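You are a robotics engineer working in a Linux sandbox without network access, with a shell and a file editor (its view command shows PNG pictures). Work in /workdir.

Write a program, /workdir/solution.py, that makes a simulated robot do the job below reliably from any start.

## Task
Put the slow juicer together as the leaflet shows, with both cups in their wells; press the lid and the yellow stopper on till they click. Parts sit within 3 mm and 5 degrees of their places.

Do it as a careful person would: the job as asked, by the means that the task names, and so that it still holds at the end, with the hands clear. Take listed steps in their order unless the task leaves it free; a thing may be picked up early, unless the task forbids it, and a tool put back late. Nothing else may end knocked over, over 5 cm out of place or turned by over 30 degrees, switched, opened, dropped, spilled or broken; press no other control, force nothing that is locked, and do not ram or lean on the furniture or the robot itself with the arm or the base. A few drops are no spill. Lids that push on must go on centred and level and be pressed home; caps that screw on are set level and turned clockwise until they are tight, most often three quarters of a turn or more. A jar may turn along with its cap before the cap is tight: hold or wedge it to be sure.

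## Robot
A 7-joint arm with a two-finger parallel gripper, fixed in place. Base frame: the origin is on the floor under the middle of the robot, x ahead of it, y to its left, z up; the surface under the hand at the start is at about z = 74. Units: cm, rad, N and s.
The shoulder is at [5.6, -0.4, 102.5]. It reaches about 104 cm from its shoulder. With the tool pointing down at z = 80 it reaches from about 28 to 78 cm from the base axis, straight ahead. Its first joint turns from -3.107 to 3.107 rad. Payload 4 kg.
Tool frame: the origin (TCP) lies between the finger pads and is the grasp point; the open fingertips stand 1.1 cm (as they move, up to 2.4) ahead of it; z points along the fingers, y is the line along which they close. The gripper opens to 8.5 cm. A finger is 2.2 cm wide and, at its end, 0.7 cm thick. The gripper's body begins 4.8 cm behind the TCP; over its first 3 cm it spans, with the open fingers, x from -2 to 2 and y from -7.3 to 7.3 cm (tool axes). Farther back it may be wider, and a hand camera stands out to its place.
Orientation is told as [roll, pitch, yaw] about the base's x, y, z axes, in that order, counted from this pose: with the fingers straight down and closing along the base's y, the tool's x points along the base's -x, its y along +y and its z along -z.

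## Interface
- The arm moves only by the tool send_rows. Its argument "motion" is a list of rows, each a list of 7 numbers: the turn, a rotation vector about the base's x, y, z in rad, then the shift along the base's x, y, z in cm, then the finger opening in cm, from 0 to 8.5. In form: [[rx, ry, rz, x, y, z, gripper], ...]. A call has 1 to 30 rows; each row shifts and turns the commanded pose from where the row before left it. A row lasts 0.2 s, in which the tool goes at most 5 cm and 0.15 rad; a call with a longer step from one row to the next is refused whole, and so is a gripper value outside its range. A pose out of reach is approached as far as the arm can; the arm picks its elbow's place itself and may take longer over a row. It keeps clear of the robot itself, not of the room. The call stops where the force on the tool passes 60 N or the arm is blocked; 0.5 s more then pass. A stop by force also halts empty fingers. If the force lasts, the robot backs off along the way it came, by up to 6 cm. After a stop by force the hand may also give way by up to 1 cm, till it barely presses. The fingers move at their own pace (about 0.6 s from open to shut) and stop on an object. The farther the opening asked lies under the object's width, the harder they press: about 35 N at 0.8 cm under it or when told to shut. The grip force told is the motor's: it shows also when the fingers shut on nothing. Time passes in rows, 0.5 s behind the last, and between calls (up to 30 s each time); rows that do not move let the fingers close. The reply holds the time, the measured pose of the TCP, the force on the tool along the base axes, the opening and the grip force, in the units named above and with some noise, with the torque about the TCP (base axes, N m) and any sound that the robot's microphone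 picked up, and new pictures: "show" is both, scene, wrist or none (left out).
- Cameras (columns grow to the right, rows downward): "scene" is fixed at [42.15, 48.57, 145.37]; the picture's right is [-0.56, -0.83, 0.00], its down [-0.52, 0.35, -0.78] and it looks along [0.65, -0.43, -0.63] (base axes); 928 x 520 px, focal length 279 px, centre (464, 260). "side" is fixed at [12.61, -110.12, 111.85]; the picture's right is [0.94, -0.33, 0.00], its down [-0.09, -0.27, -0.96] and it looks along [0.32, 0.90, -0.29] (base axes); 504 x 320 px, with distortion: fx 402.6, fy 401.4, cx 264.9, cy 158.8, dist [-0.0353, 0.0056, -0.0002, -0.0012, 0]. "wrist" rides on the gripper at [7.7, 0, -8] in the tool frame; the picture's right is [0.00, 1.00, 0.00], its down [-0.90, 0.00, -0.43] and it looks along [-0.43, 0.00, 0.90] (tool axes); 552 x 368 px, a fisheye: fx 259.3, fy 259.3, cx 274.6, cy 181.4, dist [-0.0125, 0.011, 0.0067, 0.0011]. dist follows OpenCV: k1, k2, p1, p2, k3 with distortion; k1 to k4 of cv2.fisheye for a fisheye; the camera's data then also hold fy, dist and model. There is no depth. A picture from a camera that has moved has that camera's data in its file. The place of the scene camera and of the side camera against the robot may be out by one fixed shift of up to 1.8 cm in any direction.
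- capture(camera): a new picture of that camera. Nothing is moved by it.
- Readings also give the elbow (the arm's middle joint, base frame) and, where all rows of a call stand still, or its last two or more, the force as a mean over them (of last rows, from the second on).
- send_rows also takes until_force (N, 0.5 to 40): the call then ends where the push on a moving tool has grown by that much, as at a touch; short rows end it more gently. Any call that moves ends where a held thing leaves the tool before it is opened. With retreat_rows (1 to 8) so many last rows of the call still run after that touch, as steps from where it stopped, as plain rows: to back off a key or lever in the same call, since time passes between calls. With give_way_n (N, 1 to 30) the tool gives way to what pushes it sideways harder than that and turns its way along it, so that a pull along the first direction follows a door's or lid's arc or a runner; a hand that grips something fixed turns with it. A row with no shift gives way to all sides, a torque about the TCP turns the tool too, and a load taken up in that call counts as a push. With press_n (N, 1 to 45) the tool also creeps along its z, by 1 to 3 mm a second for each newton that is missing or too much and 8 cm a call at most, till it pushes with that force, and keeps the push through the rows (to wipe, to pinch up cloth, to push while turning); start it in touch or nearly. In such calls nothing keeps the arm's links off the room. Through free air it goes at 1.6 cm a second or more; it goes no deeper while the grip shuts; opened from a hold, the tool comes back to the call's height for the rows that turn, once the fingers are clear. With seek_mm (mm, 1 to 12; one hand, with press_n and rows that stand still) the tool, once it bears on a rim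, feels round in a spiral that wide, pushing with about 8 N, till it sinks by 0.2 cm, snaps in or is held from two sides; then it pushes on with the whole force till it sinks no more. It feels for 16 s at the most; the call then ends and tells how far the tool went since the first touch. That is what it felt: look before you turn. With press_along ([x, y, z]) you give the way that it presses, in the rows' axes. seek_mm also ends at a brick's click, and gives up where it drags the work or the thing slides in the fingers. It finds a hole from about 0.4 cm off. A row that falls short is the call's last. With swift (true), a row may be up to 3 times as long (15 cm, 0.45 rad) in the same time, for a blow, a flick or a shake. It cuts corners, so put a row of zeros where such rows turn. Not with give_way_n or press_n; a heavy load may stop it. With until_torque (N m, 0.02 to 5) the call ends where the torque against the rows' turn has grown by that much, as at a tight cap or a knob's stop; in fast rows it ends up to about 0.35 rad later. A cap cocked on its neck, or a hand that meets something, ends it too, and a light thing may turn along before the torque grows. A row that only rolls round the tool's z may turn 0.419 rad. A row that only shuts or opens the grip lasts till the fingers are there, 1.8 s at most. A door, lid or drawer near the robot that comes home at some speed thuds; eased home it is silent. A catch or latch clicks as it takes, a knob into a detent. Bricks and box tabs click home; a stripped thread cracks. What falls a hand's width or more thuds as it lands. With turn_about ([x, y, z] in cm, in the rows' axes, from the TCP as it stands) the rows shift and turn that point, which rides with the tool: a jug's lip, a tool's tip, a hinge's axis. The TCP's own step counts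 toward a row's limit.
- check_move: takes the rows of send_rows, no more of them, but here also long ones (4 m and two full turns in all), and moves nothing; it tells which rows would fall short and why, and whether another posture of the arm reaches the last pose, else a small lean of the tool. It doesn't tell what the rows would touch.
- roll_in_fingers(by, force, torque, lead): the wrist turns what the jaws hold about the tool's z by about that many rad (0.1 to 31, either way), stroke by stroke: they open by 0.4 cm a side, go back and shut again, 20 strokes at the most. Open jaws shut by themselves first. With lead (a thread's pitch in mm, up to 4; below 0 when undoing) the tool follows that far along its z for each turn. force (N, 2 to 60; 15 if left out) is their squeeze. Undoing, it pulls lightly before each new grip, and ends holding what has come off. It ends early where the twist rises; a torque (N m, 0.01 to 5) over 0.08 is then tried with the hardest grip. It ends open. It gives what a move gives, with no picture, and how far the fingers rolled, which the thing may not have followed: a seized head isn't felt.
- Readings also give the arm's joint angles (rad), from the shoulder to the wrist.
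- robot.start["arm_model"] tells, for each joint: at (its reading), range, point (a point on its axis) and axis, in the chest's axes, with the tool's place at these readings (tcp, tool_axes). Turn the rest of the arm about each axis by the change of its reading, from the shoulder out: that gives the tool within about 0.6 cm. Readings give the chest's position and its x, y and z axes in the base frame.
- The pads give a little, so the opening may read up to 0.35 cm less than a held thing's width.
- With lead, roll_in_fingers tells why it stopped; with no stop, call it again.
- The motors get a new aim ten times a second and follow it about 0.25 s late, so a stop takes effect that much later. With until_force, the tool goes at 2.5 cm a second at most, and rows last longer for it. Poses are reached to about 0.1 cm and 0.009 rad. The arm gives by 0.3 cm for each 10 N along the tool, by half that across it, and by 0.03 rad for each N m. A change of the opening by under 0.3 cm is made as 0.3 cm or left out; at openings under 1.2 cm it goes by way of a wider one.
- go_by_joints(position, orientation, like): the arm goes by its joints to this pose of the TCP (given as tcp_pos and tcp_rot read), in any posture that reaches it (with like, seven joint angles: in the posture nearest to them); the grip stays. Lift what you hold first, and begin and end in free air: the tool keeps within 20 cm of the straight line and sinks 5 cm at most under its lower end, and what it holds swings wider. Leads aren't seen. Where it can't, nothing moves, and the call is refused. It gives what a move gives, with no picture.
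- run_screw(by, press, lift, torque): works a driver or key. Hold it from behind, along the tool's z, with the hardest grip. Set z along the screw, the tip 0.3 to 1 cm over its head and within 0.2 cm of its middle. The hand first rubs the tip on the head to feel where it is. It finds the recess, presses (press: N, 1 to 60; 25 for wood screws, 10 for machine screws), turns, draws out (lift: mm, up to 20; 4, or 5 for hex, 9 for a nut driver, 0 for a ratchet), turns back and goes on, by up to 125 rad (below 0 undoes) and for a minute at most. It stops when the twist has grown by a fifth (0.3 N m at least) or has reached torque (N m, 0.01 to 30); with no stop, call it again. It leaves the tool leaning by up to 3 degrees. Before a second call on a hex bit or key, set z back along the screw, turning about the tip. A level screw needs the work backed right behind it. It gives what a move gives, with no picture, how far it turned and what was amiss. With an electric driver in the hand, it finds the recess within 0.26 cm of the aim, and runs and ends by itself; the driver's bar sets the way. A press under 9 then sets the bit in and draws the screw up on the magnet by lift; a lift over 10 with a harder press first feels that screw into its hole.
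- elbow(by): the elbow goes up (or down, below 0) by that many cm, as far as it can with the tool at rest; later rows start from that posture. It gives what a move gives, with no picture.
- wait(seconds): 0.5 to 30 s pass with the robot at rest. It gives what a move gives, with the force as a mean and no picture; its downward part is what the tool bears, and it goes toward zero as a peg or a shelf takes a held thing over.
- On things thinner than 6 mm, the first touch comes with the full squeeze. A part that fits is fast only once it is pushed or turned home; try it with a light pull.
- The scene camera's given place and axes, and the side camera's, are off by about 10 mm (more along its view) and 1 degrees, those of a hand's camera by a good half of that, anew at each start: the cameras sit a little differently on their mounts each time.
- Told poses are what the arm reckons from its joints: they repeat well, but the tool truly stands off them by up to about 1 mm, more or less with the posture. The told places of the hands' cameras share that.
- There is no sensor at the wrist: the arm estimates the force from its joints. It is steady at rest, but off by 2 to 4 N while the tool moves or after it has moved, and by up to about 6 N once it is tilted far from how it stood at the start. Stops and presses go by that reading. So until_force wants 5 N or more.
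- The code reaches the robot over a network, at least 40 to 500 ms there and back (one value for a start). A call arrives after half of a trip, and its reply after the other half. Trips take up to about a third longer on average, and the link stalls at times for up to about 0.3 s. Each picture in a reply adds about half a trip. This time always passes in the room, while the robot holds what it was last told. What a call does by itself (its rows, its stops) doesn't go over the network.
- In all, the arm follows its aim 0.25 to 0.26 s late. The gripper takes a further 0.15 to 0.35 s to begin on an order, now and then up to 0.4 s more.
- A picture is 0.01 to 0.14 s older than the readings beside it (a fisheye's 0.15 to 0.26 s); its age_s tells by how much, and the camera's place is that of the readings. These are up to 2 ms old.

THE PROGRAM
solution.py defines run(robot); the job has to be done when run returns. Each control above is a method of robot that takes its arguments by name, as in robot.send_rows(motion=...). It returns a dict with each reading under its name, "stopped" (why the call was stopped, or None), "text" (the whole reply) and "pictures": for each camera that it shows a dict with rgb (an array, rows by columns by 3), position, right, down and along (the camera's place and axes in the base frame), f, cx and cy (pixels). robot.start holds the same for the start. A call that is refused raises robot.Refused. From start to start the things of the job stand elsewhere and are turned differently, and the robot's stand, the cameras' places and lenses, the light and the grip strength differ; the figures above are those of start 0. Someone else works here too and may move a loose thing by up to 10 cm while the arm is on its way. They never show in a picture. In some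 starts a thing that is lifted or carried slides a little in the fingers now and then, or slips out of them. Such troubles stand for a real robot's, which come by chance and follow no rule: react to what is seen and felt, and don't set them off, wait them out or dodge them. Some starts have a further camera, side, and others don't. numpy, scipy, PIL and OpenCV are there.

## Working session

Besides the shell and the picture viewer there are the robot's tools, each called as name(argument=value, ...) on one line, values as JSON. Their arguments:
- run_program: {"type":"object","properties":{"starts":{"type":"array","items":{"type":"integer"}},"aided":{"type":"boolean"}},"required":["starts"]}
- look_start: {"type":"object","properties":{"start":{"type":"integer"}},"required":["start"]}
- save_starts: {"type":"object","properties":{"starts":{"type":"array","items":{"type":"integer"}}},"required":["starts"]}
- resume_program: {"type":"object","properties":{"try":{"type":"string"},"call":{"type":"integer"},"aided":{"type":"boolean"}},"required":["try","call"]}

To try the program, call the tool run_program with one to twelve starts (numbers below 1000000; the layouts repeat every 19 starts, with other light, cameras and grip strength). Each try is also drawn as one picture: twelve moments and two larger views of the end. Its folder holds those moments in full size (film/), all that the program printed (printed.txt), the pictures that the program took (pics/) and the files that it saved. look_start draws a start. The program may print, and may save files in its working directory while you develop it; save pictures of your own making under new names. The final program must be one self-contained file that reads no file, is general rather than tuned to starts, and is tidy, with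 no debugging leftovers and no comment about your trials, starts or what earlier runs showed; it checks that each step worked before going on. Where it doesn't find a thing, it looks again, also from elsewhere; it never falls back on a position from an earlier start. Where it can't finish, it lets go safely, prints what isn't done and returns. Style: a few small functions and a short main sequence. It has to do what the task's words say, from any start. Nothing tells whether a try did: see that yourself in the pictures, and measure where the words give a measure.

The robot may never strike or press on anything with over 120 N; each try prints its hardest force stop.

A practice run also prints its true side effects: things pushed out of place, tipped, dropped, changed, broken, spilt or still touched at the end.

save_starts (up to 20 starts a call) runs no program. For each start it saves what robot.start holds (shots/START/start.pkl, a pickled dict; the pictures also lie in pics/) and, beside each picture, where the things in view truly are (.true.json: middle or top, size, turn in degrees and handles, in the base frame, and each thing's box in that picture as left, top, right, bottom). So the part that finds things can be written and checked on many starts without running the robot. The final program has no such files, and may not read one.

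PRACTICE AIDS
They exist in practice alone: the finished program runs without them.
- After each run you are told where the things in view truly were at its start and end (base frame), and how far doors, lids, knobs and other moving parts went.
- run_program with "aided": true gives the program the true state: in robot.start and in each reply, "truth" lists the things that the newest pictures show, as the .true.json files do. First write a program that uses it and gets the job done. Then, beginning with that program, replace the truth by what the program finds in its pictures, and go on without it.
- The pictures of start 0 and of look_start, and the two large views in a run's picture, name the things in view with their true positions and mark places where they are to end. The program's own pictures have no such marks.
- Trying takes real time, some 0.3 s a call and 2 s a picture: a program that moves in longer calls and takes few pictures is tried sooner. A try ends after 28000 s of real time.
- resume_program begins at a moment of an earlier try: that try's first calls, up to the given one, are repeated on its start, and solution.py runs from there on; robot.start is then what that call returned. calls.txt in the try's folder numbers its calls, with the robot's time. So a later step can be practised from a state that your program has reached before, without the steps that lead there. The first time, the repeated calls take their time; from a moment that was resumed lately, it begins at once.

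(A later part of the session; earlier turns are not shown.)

```bash
cd /workdir && ls && ls src dev runs && wc -l src/* && cat src/a_base.py
```

```text
dev
pics
runs
shots
solution.py
src
start0
tools_truth.py
dev:
cal1.py
cal4.npy
core.py
data.py
fit2.py
geo.py
lib0.py
lib1.py
mech4.py
mounts.pkl
prof.py
rect1.py
ringfit.py
vis.py

runs:
002_start1
003_start4
004_start4
005_start4
006_start4
007_start4
008_start4
009_start19
009_start20
009_start21
009_start22
009_start23
009_start24
009_start25
009_start26
009_start27
009_start28
010_start29
010_start30
010_start31
010_start32
010_start33
010_start34
010_start35
010_start36
010_start37

src:
a_base.py
b_shapes.py
c_view.py
  115 src/a_base.py
   68 src/b_shapes.py
  234 src/c_view.py
  417 total
"""Assembles the slow juicer. Lengths are in cm, angles in rad, poses are 4 x 4 matrices."""
import itertools
from dataclasses import dataclass

import cv2
import numpy as np
from numpy.linalg import inv, norm
from scipy.ndimage import maximum_filter
from scipy.optimize import least_squares
from scipy.spatial.transform import Rotation

TABLE = 74.0
TRAY = 0.4
SHOULDER = np.array([6.0, 0.0, 102.5])
DOWN = np.diag([-1.0, 1.0, -1.0, 1.0])
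SURE = 0.33
RANDOM = np.random.default_rng(0)


class Trouble(Exception):
    """A step did not work."""


# ---------------------------------------------------------------- geometry

def frame(shift=(0, 0, 0), turn=(0, 0, 0)):
    """Pose (or stack of poses) from a shift and a rotation vector."""
    shift, turn = np.broadcast_arrays(np.array(shift, float), np.array(turn, float))
    pose = np.zeros(shift.shape[:-1] + (4, 4))
    pose[..., :3, :3] = Rotation.from_rotvec(turn.copy()).as_matrix()
    pose[..., :3, 3] = shift
    pose[..., 3, 3] = 1
    return pose


def spin(angle):
    return frame(turn=np.multiply.outer(angle, (0, 0, 1)))


def carry(pose, points):
    return points @ np.swapaxes(pose[..., :3, :3], -1, -2) + pose[..., None, :3, 3]


def rotvec(pose):
    return Rotation.from_matrix(pose[..., :3, :3]).as_rotvec()


def wrap(angle):
    return (angle + np.pi) % (2 * np.pi) - np.pi


def circle(radius, z, count, x=0.0):
    angle = (np.arange(count) + 0.5) * 2 * np.pi / count
    cos, sin, zero = np.cos(angle), np.sin(angle), np.zeros(count)
    return np.c_[x + radius * cos, radius * sin, z + zero, -sin, cos, zero]


def line(a, b):
    """Edge points from a to b, each with its direction."""
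    length = norm(b - a)
    count = int(2 + 1.2 * length)
    share = (np.arange(count)[:, None] + 0.8) / (count + 0.6)
    return np.c_[a + share * (b - a), np.tile((b - a) / length, (count, 1))]


def corners(box):
    return np.array(list(itertools.product(*np.reshape(box, (3, 2)))), float)


class Shape:
    """A turned profile of (radius, height) points, with boxes and further rings on it."""
    CELL = 0.05

    def __init__(self, profile, boxes=(), rings=()):
        self.profile = np.array(profile, float)
        self.radius, self.height = self.profile.max(0)
        self.boxes = [np.reshape(box, (3, 2)) for box in boxes]
        course = np.diff((self.profile @ (1, 1j))[np.arange(-1, len(profile) + 1) % len(profile)])
        sharp = abs(np.angle(course[1:] / course[:-1])) > 1
        edges = [circle(r, z, int(14 + 6 * r)) for r, z in self.profile[sharp] if r > 0]
        edges += [circle(r, z, int(14 + 6 * r), x) for r, z, x in rings]
        for box in boxes:
            edges += [line(a, b) for a, b in itertools.combinations(corners(box), 2)
                      if np.count_nonzero(a - b) == 1 and norm(a - b) > 0.75]
        self.fixed_edges = np.vstack(edges)
        self.skin = np.vstack([circle(*(a + share * (b - a)), int(2 + (a[0] + b[0]) * norm(b - a) / 4))[:, :3]
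                               for a, b in zip(self.profile, np.roll(self.profile, -1, 0)) for share in (0.3, 0.7)])
        self.hull = np.vstack([self.fixed_edges[::2, :3], self.skin[::2]])
        solid = np.zeros((600, 400), np.uint8)
        cv2.fillPoly(solid, [np.round((self.profile + (0, 6)) / self.CELL).astype(np.int32)], 1)
        outside, inside = (cv2.distanceTransform(m, cv2.DIST_L2, 5) for m in (1 - solid, solid))
        self.field = self.CELL * (outside - np.maximum(inside - 1, 0))

    def distance(self, points):
        """Signed distance of points, given in the shape's own frame."""
        column = np.minimum(np.hypot(points[..., 0], points[..., 1]) / self.CELL + 0.5, 399)
        row = np.clip((points[..., 2] + 6) / self.CELL + 0.5, 0, 599)
        result = self.field[row.astype(int), column.astype(int)]
        for box in self.boxes:
            result = np.minimum(result, np.maximum(box[:, 0] - points, points - box[:, 1]).max(-1))
        return result

    def edges(self, eye):
        """Sharp edges, and the outlines of the round faces as seen from eye."""
        edges = [self.fixed_edges]
        for (r0, z0), (r1, z1) in zip(self.profile, self.profile[1:]):
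            if z1 - z0 > 0.6 and min(r0, r1) > 0:
                cos = (r0 + (r1 - r0) / (z1 - z0) * (eye[2] - z0)) / (np.hypot(*eye[:2]) + 1e-6)
                for side in (-1, 1) if abs(cos) < 0.95 else ():
                    angle = np.arctan2(eye[1], eye[0]) + side * np.arccos(cos)
                    out = np.array([np.cos(angle), np.sin(angle)])
                    edges.append(line(np.r_[r0 * out, z0], np.r_[r1 * out, z1]))
        return np.vstack(edges)
```

```bash
cd /workdir && cat src/b_shapes.py src/c_view.py
```

```text
# ---------------------------------------------------------------- the juicer

@dataclass
class Part:
    shape: Shape
    rim: tuple                # radius and height of the ring that shows best from above
    colour: tuple             # least and most of red over green, green over blue, and brightness
    seat: tuple = (0, 0)      # its place in the motor's frame: x and z
    grip: tuple = (0, 0, 0)   # fingertips' distance from its axis, their height, the lean of its wall
    width: float = 0          # what the fingers close on
    opening: float = 0        # opening to take it and to let go of it
    turns: int = 0            # in how many ways it fits about its axis; 0 for any
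    clicks: bool = False
    soft: bool = False


CUP = Shape([(0, 0), (2.57, 0.1), (2.89, 8), (2.57, 8), (2.36, 0.4), (0, 0.4)])
POSTS = [(4.65, 5.05, -0.45, 0.45, 0.7, 4.6), (-5.05, -4.65, -0.45, 0.45, 0.7, 4.6),
         (-0.45, 0.45, 4.65, 5.05, 0.7, 4.6), (-0.45, 0.45, -5.05, -4.65, 0.7, 4.6)]
PARTS = {  # in the leaflet's order
    'motor': Part(
        Shape([(0, 0.5), (5.85, 0.5), (6, 1.2), (6, 5.3), (5.3, 10), (0.5, 10), (0.5, 13.7), (0.3, 13.9), (0, 13.9)],
              [(-13.2, 13.2, -6.2, 6.2, 0.49, 0.5), (-0.46, 0.46, 3.54, 4.46, 10, 10.65),
               (-1.07, 1.07, -4.46, -3.54, 10, 10.65)], [(2.95, 1.2, 9.7), (2.95, 1.2, -9.7)]),
        (5.3, 10), (0.2, 0.8, -0.1, 0.1, 0.4, 1.2), turns=1),
    'pulp cup': Part(
        CUP, (2.89, 8), (-0.12, 0.13, -0.05, 0.13, 0, 0.76), (-9.7, 0.8), (0, 5.3, 0), 5.65, 8),
    'juice cup': Part(
        CUP, (2.89, 8), (-0.06, 0.09, -0.05, 0.09, 0.85, 2), (9.7, 0.8), (0, 5.3, 0), 5.65, 8),
    'bowl': Part(
        Shape([(0, 0), (5.86, 0.1), (5.9, 6), (5.5, 5.9), (5.5, 1.3), (1, 1.3), (1, 2.2), (0.58, 2.2), (0, 0.1)],
              [(5.8, 9.4, -1.25, 1.25, 1.9, 2.6), (-9, -5.8, -1.58, 1.58, 2.7, 3.4)], [(0.6, 3.4, 7.98)]),
        (5.9, 6), (-0.06, 0.07, -0.04, 0.07, 0.65, 1.3), (0, 10), (5.7, 3.5, 0), 0.5, 3, turns=1),
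    'stopper': Part(
        Shape([(0, 0), (1.12, 0), (1.12, 1.93), (0, 2)]),
        (1.12, 1.93), (-0.05, 0.25, 0.14, 1, 0.6, 2), (7.98, 12.6), (0, 0.5, 0), 2.24, 4, clicks=True, soft=True),
    'seal': Part(
        Shape([(1.04, 0.1), (1.88, 0), (1.89, 1.05), (1.04, 1)]),
        (1.89, 1.05), (0.11, 0.7, 0.09, 0.5, 0.5, 1.4), (0, 11.3), (0, 0.2, 0), 3.75, 4.8, soft=True),
    'wiper': Part(
        Shape([(4.65, 4.6), (5.05, 4.6), (5.05, 5.8), (4.65, 5.8)], POSTS, [(4.65, 0.65, 0), (5.38, 0.68, 0)]),
        (5.05, 5.8), (-0.5, -0.12, 0.12, 0.5, 0.5, 1.4), (0, 11.3), (4.85, 4.85, 0), 0.4, 2, turns=4),
    'strainer': Part(
        Shape([(2.95, 0), (3.3, 0), (4.3, 5.2), (4.55, 5.2), (4.55, 6.9), (4.05, 6.9), (4.05, 5.2)],
              rings=[(4.05, 5.2, 0)]),
        (4.55, 6.9), (-0.12, 0.09, -0.12, 0.09, 0.45, 0.95), (0, 11.3), (4.3, 5.95, 0), 0.6, 2),
    'auger': Part(
        Shape([(0, 0), (2.6, 0.1), (2.55, 3.8), (1.55, 6), (1.55, 7.35), (0, 7.35)]),
        (1.55, 7.35), (0.15, 0.35, 0.04, 0.22, 0.45, 0.9), (0, 11.3), (0, 6, 0), 3.15, 5),
    'lid': Part(
        Shape([(6, 0), (6.36, 0), (6.4, 1.3), (5.8, 1.35), (5.8, 4.7), (2.2, 4.7), (2.2, 7.8), (1.68, 7.8),
               (1.68, 4.3), (5.5, 4.3)]),
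        (5.8, 4.7), (-0.05, 0.1, -0.07, 0.07, 0.65, 1.3), (0, 15.1), (0, 5.1, 0), 4.35, 6.5, clicks=True),
    'hopper': Part(
        Shape([(2.25, 0), (2.67, 0), (2.67, 1.75), (4.39, 3.6), (4.08, 3.6), (2.25, 1.8), (1.68, 1.77), (2.25, 1.4)],
              rings=[(2.25, 1.8, 0), (4.08, 3.6, 0)]),
        (4.39, 3.6), (-0.06, 0.1, -0.04, 0.1, 0, 0.8), (0, 21.5), (3.05, 2.35, 0.77), 0.4, 2),
    'pusher': Part(
        Shape([(0, 0), (1.58, 0.2), (1.58, 4.4), (2.1, 4.4), (2.1, 4.8), (1.3, 5.2), (1.29, 7.95), (0, 8.2)]),
        (2.1, 4.8), (-0.05, 0.13, -0.03, 0.14, 0.85, 2), (0, 18.9), (0, 5.7, 0), 2.6, 4.5),
}


def seat(name):
    x, z = PARTS[name].seat
    return frame((x, 0, z))


def finger_lead(opening):
    """How far the fingertips stand ahead of the TCP."""
    return np.sqrt(5.715 ** 2 - (opening / 2 - 0.55) ** 2) - 3.27


def finger_boxes(opening):
    """Corner points of the parts of both fingers in the tool frame."""
    y, z = opening / 2, finger_lead(opening)
    boxes = [corners(box) for box in ((-1.1, 1.1, y, y + 0.75, z - 1.2, z),
                                      (-1.1, 1.1, y, y + 1.4, z - 3.8, z - 1.2),
                                      (-1.4, 1.4, y - 0.2, y + 2.4, z - 7, z - 3.8),
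                                      (-1.4, 1.4, y, 5.3 + y / 2, -7, z - 5.2))]
    return boxes + [box * (1, -1, 1) for box in boxes]


# ---------------------------------------------------------------- seeing

class View:
    """A picture of the wrist camera. mount corrects the camera's told place."""

    def __init__(self, picture, tool, opening, mount):
        self.picture, self.tool, self.mount = picture, tool, mount
        self.told = np.eye(4)
        self.told[:3] = np.transpose([picture[k] for k in ('right', 'down', 'along', 'position')])
        self.rgb = cv2.GaussianBlur(np.sqrt(picture['rgb'].astype(np.float32) / 255 + 0.02), (0, 0), 0.8)
        gx, gy = (cv2.Sobel(self.rgb, -1, 1 - k, k) / 8 for k in (0, 1))
        self.slopes = gx, gy
        self.brightness = np.median(self.rgb[:220, 80:-80], (0, 1)).mean()
        xx, yy, xy = (cv2.GaussianBlur((a * b).sum(2), (0, 0), 0.7) for a, b in ((gx, gx), (gy, gy), (gx, gy)))
        self.grain = np.percentile((xx + yy)[:220, 80:-80], 30)
        self.direction = (xx - yy + 2j * xy) / (xx + yy + 1e-4 + 6 * self.grain)
        free = np.zeros(xx.shape, np.uint8)
        cv2.circle(free, (int(picture['cx']), int(picture['cy'])), 280, 1, -1)
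        for box in finger_boxes(opening):
            pixels = self.project(carry(inv(self.camera()) @ tool, box))
            cv2.fillConvexPoly(free, cv2.convexHull(np.int32(np.c_[pixels.real, pixels.imag])), 0)
        self.free = cv2.erode(free, np.ones((7, 7), np.uint8), borderValue=0) > 0
        self.direction *= self.free

    def camera(self):
        return self.told @ self.mount

    def project(self, points):
        """Pixels, as column + i row, of points in the camera's frame."""
        across = points[..., 0] + 1j * points[..., 1]
        radius = abs(across) + 1e-9
        angle = np.arctan2(radius, points[..., 2])
        bent = angle * np.polyval([*self.picture['dist'][::-1], 1], angle ** 2)
        return self.picture['cx'] + 1j * self.picture['cy'] + across * (self.picture['f'] * bent / radius)

    def pixels(self, pose, points):
        return self.project(carry(inv(self.camera()) @ pose, points))

    def normals(self, pose, edges):
        step = self.pixels(pose, edges[:, :3] + 0.01 * edges[:, 3:]) - self.pixels(pose, edges[:, :3])
        return 1j * step / (abs(step) + 1e-12)

    @staticmethod
    def at(image, pixels):
        return image[np.clip(pixels.imag + 0.5, 0, image.shape[0] - 1).astype(int),
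                     np.clip(pixels.real + 0.5, 0, image.shape[1] - 1).astype(int)]

    def sees(self, pose, points, things):
        """Which points are in the picture and hidden by neither the fingers nor things."""
        seen = self.at(self.free, self.pixels(pose, points))
        start = carry(pose, points[seen])
        ray = self.camera()[:3, 3] - start
        length = norm(ray, axis=1, keepdims=True)
        steps = np.arange(0.3, 22, 0.2)
        path = start[:, None] + (ray / length)[:, None] * np.minimum(steps, length)[..., None]
        clear = np.ones(len(start), bool)
        for name, other in things.items():
            if len(start) and norm(path[:, ::10] - other[:3, 3], axis=-1).min() < 16:
                clear &= (PARTS[name].shape.distance(carry(inv(other), path)) > np.where(steps < 2, -0.04, 0)).all(1)
        seen[seen] = clear
        return seen

    def edges(self, group, pose, things):
        """The visible edges of a group of parts (name: place in the group), in the group's frame."""
        edges = []
        for name, place in group.items():
            own = PARTS[name].shape.edges((inv(pose @ place) @ self.camera())[:3, 3])
            edges.append(np.c_[carry(place, own[:, :3]), own[:, 3:] @ place[:3, :3].T])
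        edges = np.vstack(edges)
        return edges[self.sees(pose, edges[:, :3], {**things, **{name: pose @ place for name, place in group.items()}})]

    def nearest_edges(self, pixels, normals, reach):
        """Distance along each normal to the picture's best edge, and that edge's weight."""
        offsets = np.arange(-reach, reach + 0.1, 0.25)
        where = pixels[:, None] + offsets * normals[:, None]
        gx, gy = (cv2.remap(g, np.float32(where.real), np.float32(where.imag), cv2.INTER_LINEAR) for g in self.slopes)
        slope = norm(gx * normals.real[:, None, None] + gy * normals.imag[:, None, None], axis=-1)
        slope = cv2.GaussianBlur(slope, (9, 1), 1.6, borderType=cv2.BORDER_REPLICATE)
        peak = (slope[:, 1:-1] > slope[:, :-2]) & (slope[:, 1:-1] >= slope[:, 2:])
        best = (slope[:, 1:-1] * peak / (1 + (offsets[1:-1] / 2) ** 2)).argmax(1) + 1
        before, top, after = (slope[np.arange(len(best)), best + k] for k in (-1, 0, 1))
        offset = offsets[best] + np.clip(0.125 * (before - after) / (before - 2 * top + after - 1e-9), -0.2, 0.2)
        return offset, peak.any(1) * top ** 2 / (top ** 2 + 2e-4 + 12 * self.grain)


def agreement(views, edges, pose, poses):
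    """How well the pictures show these edges (-1 to 1) for each of the poses near pose."""
    total = 0
    for view, seen in zip(views, edges):
        found = view.at(view.direction, view.pixels(poses, seen[:, :3]))
        total = total + (found * view.normals(pose, seen).conj() ** 2).real.sum(-1)
    return total / (sum(map(len, edges)) + 8)


def alone(name):
    return {name: np.eye(4)}


def match(views, group, pose, things):
    return agreement(views, [view.edges(group, pose, things) for view in views], pose, pose)


def moved(pose, pivot, change):
    return pivot @ frame(change[..., :3], change[..., 3:]) @ inv(pivot) @ pose


def search(views, group, pose, things, spread, pivot=None):
    """The best pose near pose; spread tells how far it may be off along and about the pivot's axes."""
    pivot = pose if pivot is None else pivot
    edges = [view.edges(group, pose, things) for view in views]
    trials = np.zeros((1, 6))
    for scale, count in ((1, 700), (0.3, 25), (0.1, 15)):
        trials = np.vstack([trials, np.repeat(trials, count, 0) + scale * RANDOM.normal(size=(count * len(trials), 6))])
        trials *= np.greater(spread, 0)
        worth = agreement(views, edges, pose, moved(pose, pivot, trials * spread)) - 0.005 * (trials ** 2).sum(1)
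        trials = trials[np.argsort(-worth)[:15]]
    return moved(pose, pivot, trials[0] * spread)


def refine(views, group, pose, things, spread, pivot=None, mount_spread=(0,) * 6, reaches=(2.5, 2, 1.5, 1.5)):
    """Fits the pose, and if asked the camera's mount, to the edges in the pictures."""
    pivot = pose if pivot is None else pivot
    spread, mount = np.r_[spread, mount_spread], views[0].mount
    free, first_mount = np.flatnonzero(spread), mount.copy()
    edges = [view.edges(group, pose, things) for view in views]
    sights = [(view, seen, view.normals(pose, seen)) for view, seen in zip(views, edges) if len(seen)]

    def apply(values):
        change = np.zeros(12)
        change[free] = values * spread[free]
        mount[:] = first_mount @ frame(change[6:9], change[9:])
        return moved(pose, pivot, change[:6])

    def along_normals(values):
        now = apply(values)
        return np.concatenate([(view.pixels(now, seen[:, :3]) / normals).real for view, seen, normals in sights])

    values = np.zeros(len(free))
    for reach in reaches if sights else ():
        now, base = apply(values), along_normals(values)
        offset, weight = np.hstack([view.nearest_edges(view.pixels(now, seen[:, :3]), normals, reach)
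                                    for view, seen, normals in sights])
        slope = np.transpose([(along_normals(values + step) - base) / 0.01 for step in 0.01 * np.eye(len(free))])
        step = np.zeros(len(free))
        for _ in range(4):
            weighted = slope.T * weight / (1 + ((offset - slope @ step) / (0.3 * reach)) ** 2)
            step = np.linalg.solve(weighted @ slope + np.eye(len(free)), weighted @ offset - values)
        values = values + step
    return apply(values)


def colour_error(views, name, pose, things):
    """How far the colour of what stands at pose lies outside that of the part."""
    part = PARTS[name]
    rgb = np.vstack([view.at(view.rgb, view.pixels(pose, part.shape.skin[view.sees(pose, part.shape.skin, {**things, name: pose})]))
                     / view.brightness for view in views])
    if not len(rgb):
        return 0
    light = rgb.mean(1, keepdims=True)
    colour = np.median(np.c_[-np.diff(rgb) / light, light], 0)
    return abs(colour - np.clip(colour, part.colour[::2], part.colour[1::2])) @ (3, 3, 1.5)


def rim_places(views, name, level, centre, radius):
    """Places on the table around centre where the pictures show a ring like the part's rim, best first."""
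    step = np.mean([view.camera()[2, 3] - level for view in views]) / 100
    offsets = np.arange(-radius, radius, step)
    grid = np.dstack([*np.meshgrid(centre[0] + offsets, centre[1] + offsets), np.full((len(offsets),) * 2, level)])
    away = norm((grid - SHOULDER)[..., :2], axis=-1)
    within = (away > 22) & (away < 98)
    ring = np.float32(grid[within][:, None] + circle(*PARTS[name].rim, 14)[:, :3])
    total, count = 0, 8
    for view in views:
        pixels = view.pixels(np.eye(4), ring)
        course = np.roll(pixels, 1, 1) - np.roll(pixels, -1, 1)
        total = total - (view.at(view.direction, pixels) * course.conj() / course).real.sum(1)
        count = count + view.at(view.free, pixels).sum(1)
    score = np.zeros(within.shape)
    score[within] = total / count
    peaks = (score == maximum_filter(score, 5)) & (score > 0.15)
    return grid[peaks][np.argsort(-score[peaks])]


def best_turn(views, name, pose, things):
    """Turns a part that is not round about its axis to suit the pictures."""
    turns = PARTS[name].turns
    if not turns:
        return pose
    options = pose @ spin(np.arange(0, 2 * np.pi / turns, 0.06))
    return max(options, key=lambda option: agreement(views, [PARTS[name].shape.fixed_edges] * len(views), option, option))


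def locate(views, name, pose, things, spread):
    """Fits a standing part near pose; gives its pose and how sure that is."""
    spread = np.array([spread, spread, 0.15, 0, 0, 0.04 * bool(PARTS[name].turns)])
    pose = refine(views, alone(name), search(views, alone(name), pose, things, spread), things, spread)
    return pose, match(views, alone(name), pose, things) - colour_error(views, name, pose, things)


def overlap(name, pose, things):
    return any(PARTS[other].shape.radius + PARTS[name].shape.radius - 1 > norm((pose - at)[:2, 3])
               for other, at in things.items() if other != name)


def find(views, names, things, level, centre, radius):
    """Finds the named parts standing on the table, apart from each other and from the known things."""
    options = []
    for name in names:
        poses = [pose for pose in frame(rim_places(views, name, level + TRAY / 2, centre, radius)[:40])
                 if not overlap(name, pose, things)]
        poses.sort(key=lambda pose: colour_error(views, name, pose, {}) - match(views, alone(name), pose, {}))
        options += [(name, *locate(views, name, best_turn(views, name, pose, things), things, 0.3)) for pose in poses[:3]]
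    found = {}
    for name, pose, sure in sorted(options, key=lambda option: -option[2]):
        if sure > SURE and name not in found and not overlap(name, pose, found):
            found[name] = pose
    return found
```

```bash
cd /workdir && cat solution.py; cat dev/core.py dev/data.py
```

```text
import pickle
import numpy as np
from scipy.spatial.transform import Rotation
SHOULDER=np.array([6.,0,102.5])
DOWN=np.diag([-1.,1,-1,1])
def frame(shift=(0,0,0),turn=(0,0,0)):
    T=np.eye(4); T[:3,:3]=Rotation.from_rotvec(turn).as_matrix(); T[:3,3]=shift; return T
def rotvec(T): return Rotation.from_matrix(T[:3,:3]).as_rotvec()
def wrap(a): return (a+np.pi)%(2*np.pi)-np.pi
def azimuth(p): return np.arctan2(p[1],p[0]-6)
def swivel(T): return wrap(np.arctan2(-T[0,1],T[1,1])-azimuth(T[:3,3])-np.pi)
def stretch(T): return np.linalg.norm(T[:3,3]-31*T[:3,2]-SHOULDER)
def viewpoint(point,distance,swiv,tilt):
    az=azimuth(point)
    T=frame(turn=(0,0,np.pi+swiv))@frame(turn=(0,tilt,0))@DOWN@frame(np.array([-7.7,0,8])-distance*np.array([-.225,0,.974]))
    for lean in np.arange(0,1,.05):
        P=frame(point,(0,0,az))@frame(turn=(0,-lean,0))@T
        if stretch(P)<71: break
    return P
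class Arm:
    def __init__(s,robot):
        s.robot=robot; s.opening=8.5; s.read(robot.start); s.aim=s.pose; s.shots=[]
    def read(s,o):
        s.reply=o; s.pose=frame(o['tcp_pos'],Rotation.from_euler('xyz',o['tcp_rot']).as_rotvec())@DOWN
    def go(s,*poses,step=4.5,**kw):
        rows=[]
        for T in poses:
            d=np.r_[rotvec(T@np.linalg.inv(s.aim)),T[:3,3]-s.aim[:3,3]]
            n=int(max(np.linalg.norm(d[:3])/.145,np.linalg.norm(d[3:])/step))+1
            rows+=[[*map(float,d/n),s.opening]]*n; s.aim=T
        for i in range(0,len(rows),30):
            s.read(s.robot.send_rows(motion=rows[i:i+30],**kw))
    def travel(s,B):
        A=s.aim; ends=[]
        for T in (A,B):
            yaw=swivel(T)+azimuth(T[:3,3])+np.pi
            ends.append(np.r_[azimuth(T[:3,3]),np.hypot(T[0,3]-6,T[1,3]),T[2,3],swivel(T),rotvec(frame(turn=(0,0,-yaw))@T@DOWN)])
        n=int(max(np.linalg.norm(B[:3,3]-A[:3,3])/4,abs(ends[0][3]-ends[1][3]+ends[0][0]-ends[1][0])/.13))+2
        s.go(*[frame((6+r*np.cos(a),r*np.sin(a),z),(0,0,a+w+np.pi))@frame(turn=t)@DOWN for a,r,z,w,*t in np.linspace(*ends,n)[1:]])
    def snap(s,tag):
        o=s.robot.capture(camera='wrist'); s.shots.append(dict(tag=tag,pic=o['pictures']['wrist'],T=s.pose,w=s.reply['gripper_width'],truth=o.get('truth')))
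def run(robot):
    a=Arm(robot)
    def sv(az):
        return frame((6,0,0),(0,0,np.radians(az)))@frame((42,0,123),(0,0,np.pi))@frame(turn=(0,.52,0))@DOWN@frame((-7.7,0,8))
    T=sv(10); a.read(robot.go_by_joints(position=T[:3,3].tolist(),orientation=Rotation.from_matrix((T@DOWN)[:3,:3]).as_euler('xyz').tolist(),like=[-.2,0,0,1.7,0,.9,0])); a.aim=T
    for az in (-50,-20,10,40,70):
        a.travel(sv(az)); a.snap('survey')
    m=[t for s in a.shots for t in s['truth'] if t['name']=='juicer motor'][0]; c=np.r_[m['centre'][:2],80]
    for d,sw,t in ((32,0,.5),(27,1.7,0.),(21,.8,.4),(27,-.8,-.15),(27,-1.7,.55)):
        a.travel(viewpoint(c,d,sw,t))
        if abs(sw)>1:
            o=a.reply; a.read(robot.elbow(by=30)); p=a.reply; print(o['t'],p['t'],o['elbow'],p['elbow'],np.round(p['joint angles'],1),np.round(a.pose[:3,3]-a.aim[:3,3],2),p['stopped'])
        a.snap('motor')
    pickle.dump(a.shots,open('shots.pkl','wb'))
import glob,sys
sys.path.insert(0,'/workdir/dev')
exec(''.join(open(f).read() for f in sorted(glob.glob('/workdir/src/[a-x]_*.py'))))
from data import *; from vis import montage,label
def P(t): return frame(t[:3],(0,0,t[3]))
def mk(S,mount): return [View(s['pic'],s['T'] if 'T' in s else np.vstack([np.c_[s['R'],s['p']],[0,0,0,1]]),s.get('w',8.5),mount) for s in S]
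def overlay(v,items,things,k=3,crop=None,size=None,mask=False):
    im=cv2.resize(np.uint8(np.clip(v.picture['rgb']/255.,0,1)**.6*255),None,fx=k,fy=k,interpolation=cv2.INTER_CUBIC); allp=[]
    if mask: im[cv2.resize(v.free.astype(np.uint8),None,fx=k,fy=k,interpolation=0)==0,2]=160
    for n,T in items.items():
        e=v.edges(alone(n),T,things); u=v.pixels(T,e[:,:3]); allp+=list(u)
        for q in u: cv2.circle(im,(int((q.real+.5)*k*4-2),int((q.imag+.5)*k*4-2)),4,(0,255,255),-1,cv2.LINE_AA,2)
    if crop:
        if not allp: return np.zeros((size,size,3),np.uint8)
        u=np.array(allp); c=np.array([u.real.min()+u.real.max(),u.imag.min()+u.imag.max()])/2; h=max(np.ptp(u.real),np.ptp(u.imag))/2*crop+6
        im=cv2.resize(cv2.getRectSubPix(im,(int(2*h*k),)*2,tuple(c*k)),(size,size),interpolation=cv2.INTER_AREA)
    return im
def mount4():
    c=np.load('/workdir/dev/cal4.npy'); return frame(c[3:6],-c[:3])
import pickle,glob,numpy as np
NAMES={'juicer motor':'motor','juice cup':'juice cup','pulp cup':'pulp cup','juicer bowl':'bowl','seal ring':'seal','wiper frame':'wiper','strainer':'strainer','auger':'auger','hopper':'hopper','pusher':'pusher','juicer lid':'lid','spout stopper':'stopper'}
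def load(s): return pickle.load(open(glob.glob(f'/workdir/runs/0[01][90]_start{s}/shots.pkl')[0],'rb'))
def tru(things):
    o={}
    for t in things:
        if t['name'] in NAMES:
            n=NAMES[t['name']]; a=np.radians(t.get('yaw',0)); c=np.array(t['centre'][:2])
            if n=='bowl': c=c-.2*np.array([np.cos(a),np.sin(a)])
            o[n]=np.array([*c,t['foot_top_z'][0],a])
    return o
def alltru(S):
    o={}
    for s in S[::-1]: o.update(tru(s['truth']))
    return o
```

```bash
cd /workdir && cat dev/mech4.py; cat dev/vis.py; ls runs/007_start4 runs/007_start4/film; ls shots | head -30
```

```text
import numpy as np, pickle, json
from scipy.spatial.transform import Rotation as Rot
R0=np.diag([-1.,1,-1])
def rz(a): return Rot.from_rotvec([0,0,a]).as_matrix()
def ry(a): return Rot.from_rotvec([0,a,0]).as_matrix()
def rx(a): return Rot.from_rotvec([a,0,0]).as_matrix()
def ahead(w): return -3.27+np.sqrt(5.715**2-(w/2-.55)**2)
def wrap(a): return (a+np.pi)%(2*np.pi)-np.pi
def az(p): return np.arctan2(p[1],p[0]-6)
UP=np.array([0,0,1.])
class Arm:
    def __init__(s,robot):
        s.r=robot; s.g=8.5; s.shots=[]; s.note(robot.start); s.cp,s.cR=s.p,s.R
    def note(s,o):
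        s.o=o; s.p=np.array(o['tcp_pos'],float); s.R=Rot.from_euler('xyz',o['tcp_rot']).as_matrix()@R0
        return o
    def pr(s,t):
        o=s.o; extra=[l for l in o['text'].split('\n') if not l.startswith(('t:','tcp','contact','wrist_t','gripper','joint','elbow','chest'))]
        print('%-14s'%t,o['t'],o['tcp_pos'],o['tcp_rot'],'F',o['contact_force'],o['wrist_torque'],'w',o['gripper_width'],o['gripper_force'],np.round(o['joint angles'],2),extra)
    def path(s,poses,**kw):
        rows=[]; p0,R0_=s.cp,s.cR; step=kw.pop('step',4.)
        for p,R in poses:
            rv=Rot.from_matrix(R@R0_.T).as_rotvec(); d=p-p0
            n=max(1,int(np.ceil(max(np.linalg.norm(d)/step,np.linalg.norm(rv)/0.14))))
            rows+=[[*map(float,rv/n),*map(float,d/n),float(s.g)]]*n; p0,R0_=p,R
        s.cp,s.cR=p0,R0_
        while rows:
            o=s.note(s.r.send_rows(motion=rows[:30],**kw)); rows=rows[30:]
            if o['stopped']: s.cp,s.cR=s.p,s.R; break
        return o
    def move(s,p=None,R=None,g=None,**kw):
        if g is not None: s.g=g
        return s.path([(s.cp if p is None else np.array(p,float),s.cR if R is None else R)],**kw)
    def fine(s):
        p,R=s.cp,s.cR
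        for _ in range(3):
            if np.linalg.norm(s.p-p)<.05 and Rot.from_matrix(R@s.R.T).magnitude()<.005: break
            s.cp,s.cR=s.p,s.R; s.move(p,R)
    def travel(s,p,R,z):
        def split(p,R):
            yaw=np.arctan2(-R[1,0],-R[0,0]); return wrap(yaw-az(p)+np.pi),Rot.from_matrix(rz(-yaw)@R@R0.T).as_rotvec()
        p=np.array(p,float); a,b=s.cp,p; (ya,ta),(yb,tb)=split(a,s.cR),split(b,R)
        poses=[(np.r_[a[:2],max(z,a[2])],s.cR)]
        n=int(max(abs(yb-ya+az(b)-az(a))/.13,np.linalg.norm(b-a)/3.5,2))+1
        for t in np.linspace(0,1,n+1)[1:]:
            A=az(a)+(az(b)-az(a))*t; r=np.hypot(a[0]-6,a[1])*(1-t)+np.hypot(b[0]-6,b[1])*t
            poses.append((np.array([6+r*np.cos(A),r*np.sin(A),max(z,a[2])*(1-t)+max(z,b[2])*t]),rz(ya+(yb-ya)*t+A-np.pi)@Rot.from_rotvec(ta+(tb-ta)*t).as_matrix()@R0))
        poses.append((p,R)); return s.path(poses)
    def snap(s,tag,cam='wrist'):
        o=s.r.capture(camera=cam); p=o['pictures'][cam]
        s.shots.append(dict(tag=tag,pic=p,p=s.p.copy(),R=s.R.copy(),w=s.o['gripper_width'],truth=o.get('truth'),q=s.o['joint angles']))
        pickle.dump(s.shots,open('shots.pkl','wb'))
        return p
def run(robot):
    a=Arm(robot)
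    a.note(robot.go_by_joints(position=[45,0,105],orientation=[0,0,np.pi],like=[0,0.3,0,1.5,0,1.3,0])); a.cp,a.cR=np.array([45,0,105.]),rz(np.pi)@R0
    M=np.array([42.375,-23.017,74]); ma=np.radians(-174.54); X=rz(ma)[:,0]
    def job(n,c,tip,w,opn,yaw,dst,yaw2,tilt=np.eye(3),hover=2,z=96,press=0):
        "c base centre; tip: fingertip midpoint in the frame turned by yaw"
        c=np.array(c,float); dst=np.array(dst,float); G=tilt@R0; off=np.array(tip)-G[:,2]*ahead(w)
        R=rz(yaw)@G; p=c+rz(yaw)@off; a.g=opn
        a.travel(p-R[:,2]*5,R,z); a.fine(); a.snap(n+' pre'); a.move(p,until_force=8); a.fine(); a.pr(n+' at')
        a.move(g=0); a.pr('shut'); a.snap(n+' shut'); a.move(a.cp+UP*3); a.pr('lift'); a.snap(n+' lift')
        R=rz(yaw2)@G; p=dst+rz(yaw2)@off
        a.travel(p+UP*hover,R,max(z,p[2]+hover)); a.fine(); a.pr('hover'); a.snap(n+' hover')
        a.move(p-UP*.6,until_force=6,step=.3); a.pr('down'); print('   dz',a.p-p); a.snap(n+' down')
        if press:
            a.move(a.cp-UP*1.5,until_force=press,step=.1); a.pr('press'); print('   dz',a.p-p)
        a.move(g=opn); a.move(a.cp-R[:,2]*5); a.pr('off'); a.snap(n+' off')
    o=lambda c:az(c)+np.pi
    job('pulp',[45.3,29.1,74],[0,0,5.5],5.7,8,o([45.3,29.1]),M-9.7*X+UP*.5,ma)
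    job('juice',[33.12,-60.49,74.4],[0,0,5.5],5.7,8,o([33.1,-60.5]),M+9.7*X+UP*.5,ma+np.pi-.0)
    B=M+UP*10
    job('bowl',[53.81,8.83,74.4],[0,5.7,3.5],.4,3,np.radians(-89.47-90),B,ma-np.pi/2,hover=5)
    job('stopper',[33.8,-41,74.4],[0,0,.5],2.3,4,o([33.8,-41])+.5,B+7.98*X+UP*2.5,ma,z=100,press=30)
    job('seal',[42.31,-41.32,74.4],[0,0,.2],3.8,4.8,o([42.3,-41.3]),B+UP*1.3,o(M),hover=3.5,z=100)
    job('wiper',[40.815,-.68,74.4],[0,4.85,4.9],.4,2,np.pi+.6,B+UP*1.3,o(M),hover=6,z=101)
    job('strainer',[54.98,-45.565,74.4],[0,4.3,6.],.5,2,o([55,-45.6])+.6,B+UP*1.3,o(M),hover=7,z=102)
    job('auger',[42,-50.3,74.4],[0,0,6.],3.1,5,o([42,-50.3]),B+UP*2.3,o(M),hover=7,z=103)
    job('lid',[52.716,-58.18,74.4],[0,0,5.3],4.4,6.5,o([52.7,-58.2]),B+UP*5,o(M),tilt=ry(.3),hover=5.5,z=104,press=38)
    job('hopper',[42.31,13.32,74.4],[0,3.05,2.35],.3,2,np.pi,B+UP*11.3,o(M),tilt=rx(-.77),hover=3,z=105)
    job('pusher',[33.5,-49,74.4],[0,0,6.2],2.7,4.5,o([33.5,-49])+.7,B+UP*8.6,o(M),hover=7.5,z=110)
    a.move(a.cp+UP*3)
import numpy as np, cv2, pickle
def project(pic,P):
    P=np.asarray(P,float)-pic['position']
    x,y,z=P@pic['right'],P@pic['down'],P@pic['along']
    if pic.get('model')=='fisheye':
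        r=np.hypot(x,y)+1e-12; th=np.arctan2(r,z); k=pic['dist']; t2=th*th
        d=th*(1+t2*(k[0]+t2*(k[1]+t2*(k[2]+t2*k[3]))))/r
        return np.stack([pic['cx']+pic['f']*x*d,pic['cy']+pic['fy']*y*d],-1)
    return np.stack([pic['cx']+pic['f']*x/z,pic['cy']+pic['f']*y/z],-1)
def rect(pic,o,u,v,w,h,s,interp=cv2.INTER_CUBIC):
    a=(np.arange(int(w*s))-w*s/2+.5)/s; b=(np.arange(int(h*s))-h*s/2+.5)/s
    P=np.asarray(o)+a[None,:,None]*np.asarray(u)+b[:,None,None]*np.asarray(v)
    m=project(pic,P).astype(np.float32)
    return cv2.remap(pic['rgb'],m[...,0],m[...,1],interp)
def montage(ims,n,path):
    ims=list(ims)
    while len(ims)%n: ims.append(ims[0]*0)
    cv2.imwrite(path,np.vstack([np.hstack(ims[i:i+n]) for i in range(0,len(ims),n)])[...,::-1])
def label(im,t):
    im=np.ascontiguousarray(im); cv2.putText(im,str(t),(4,14),0,0.5,(0,0,0),3); cv2.putText(im,str(t),(4,14),0,0.5,(255,255,0),1); return im
runs/007_start4:
calls.txt
film
film.png
pics
printed.txt
shots.pkl
solution.py

runs/007_start4/film:
00_0s.png
01_20s.png
02_41s.png
03_62s.png
04_86s.png
05_105s.png
06_129s.png
07_155s.png
08_188s.png
09_238s.png
10_282s.png
11_327s.png
0
1
10
11
12
13
14
15
16
17
18
2
3
4
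5
6
7
8
9
```

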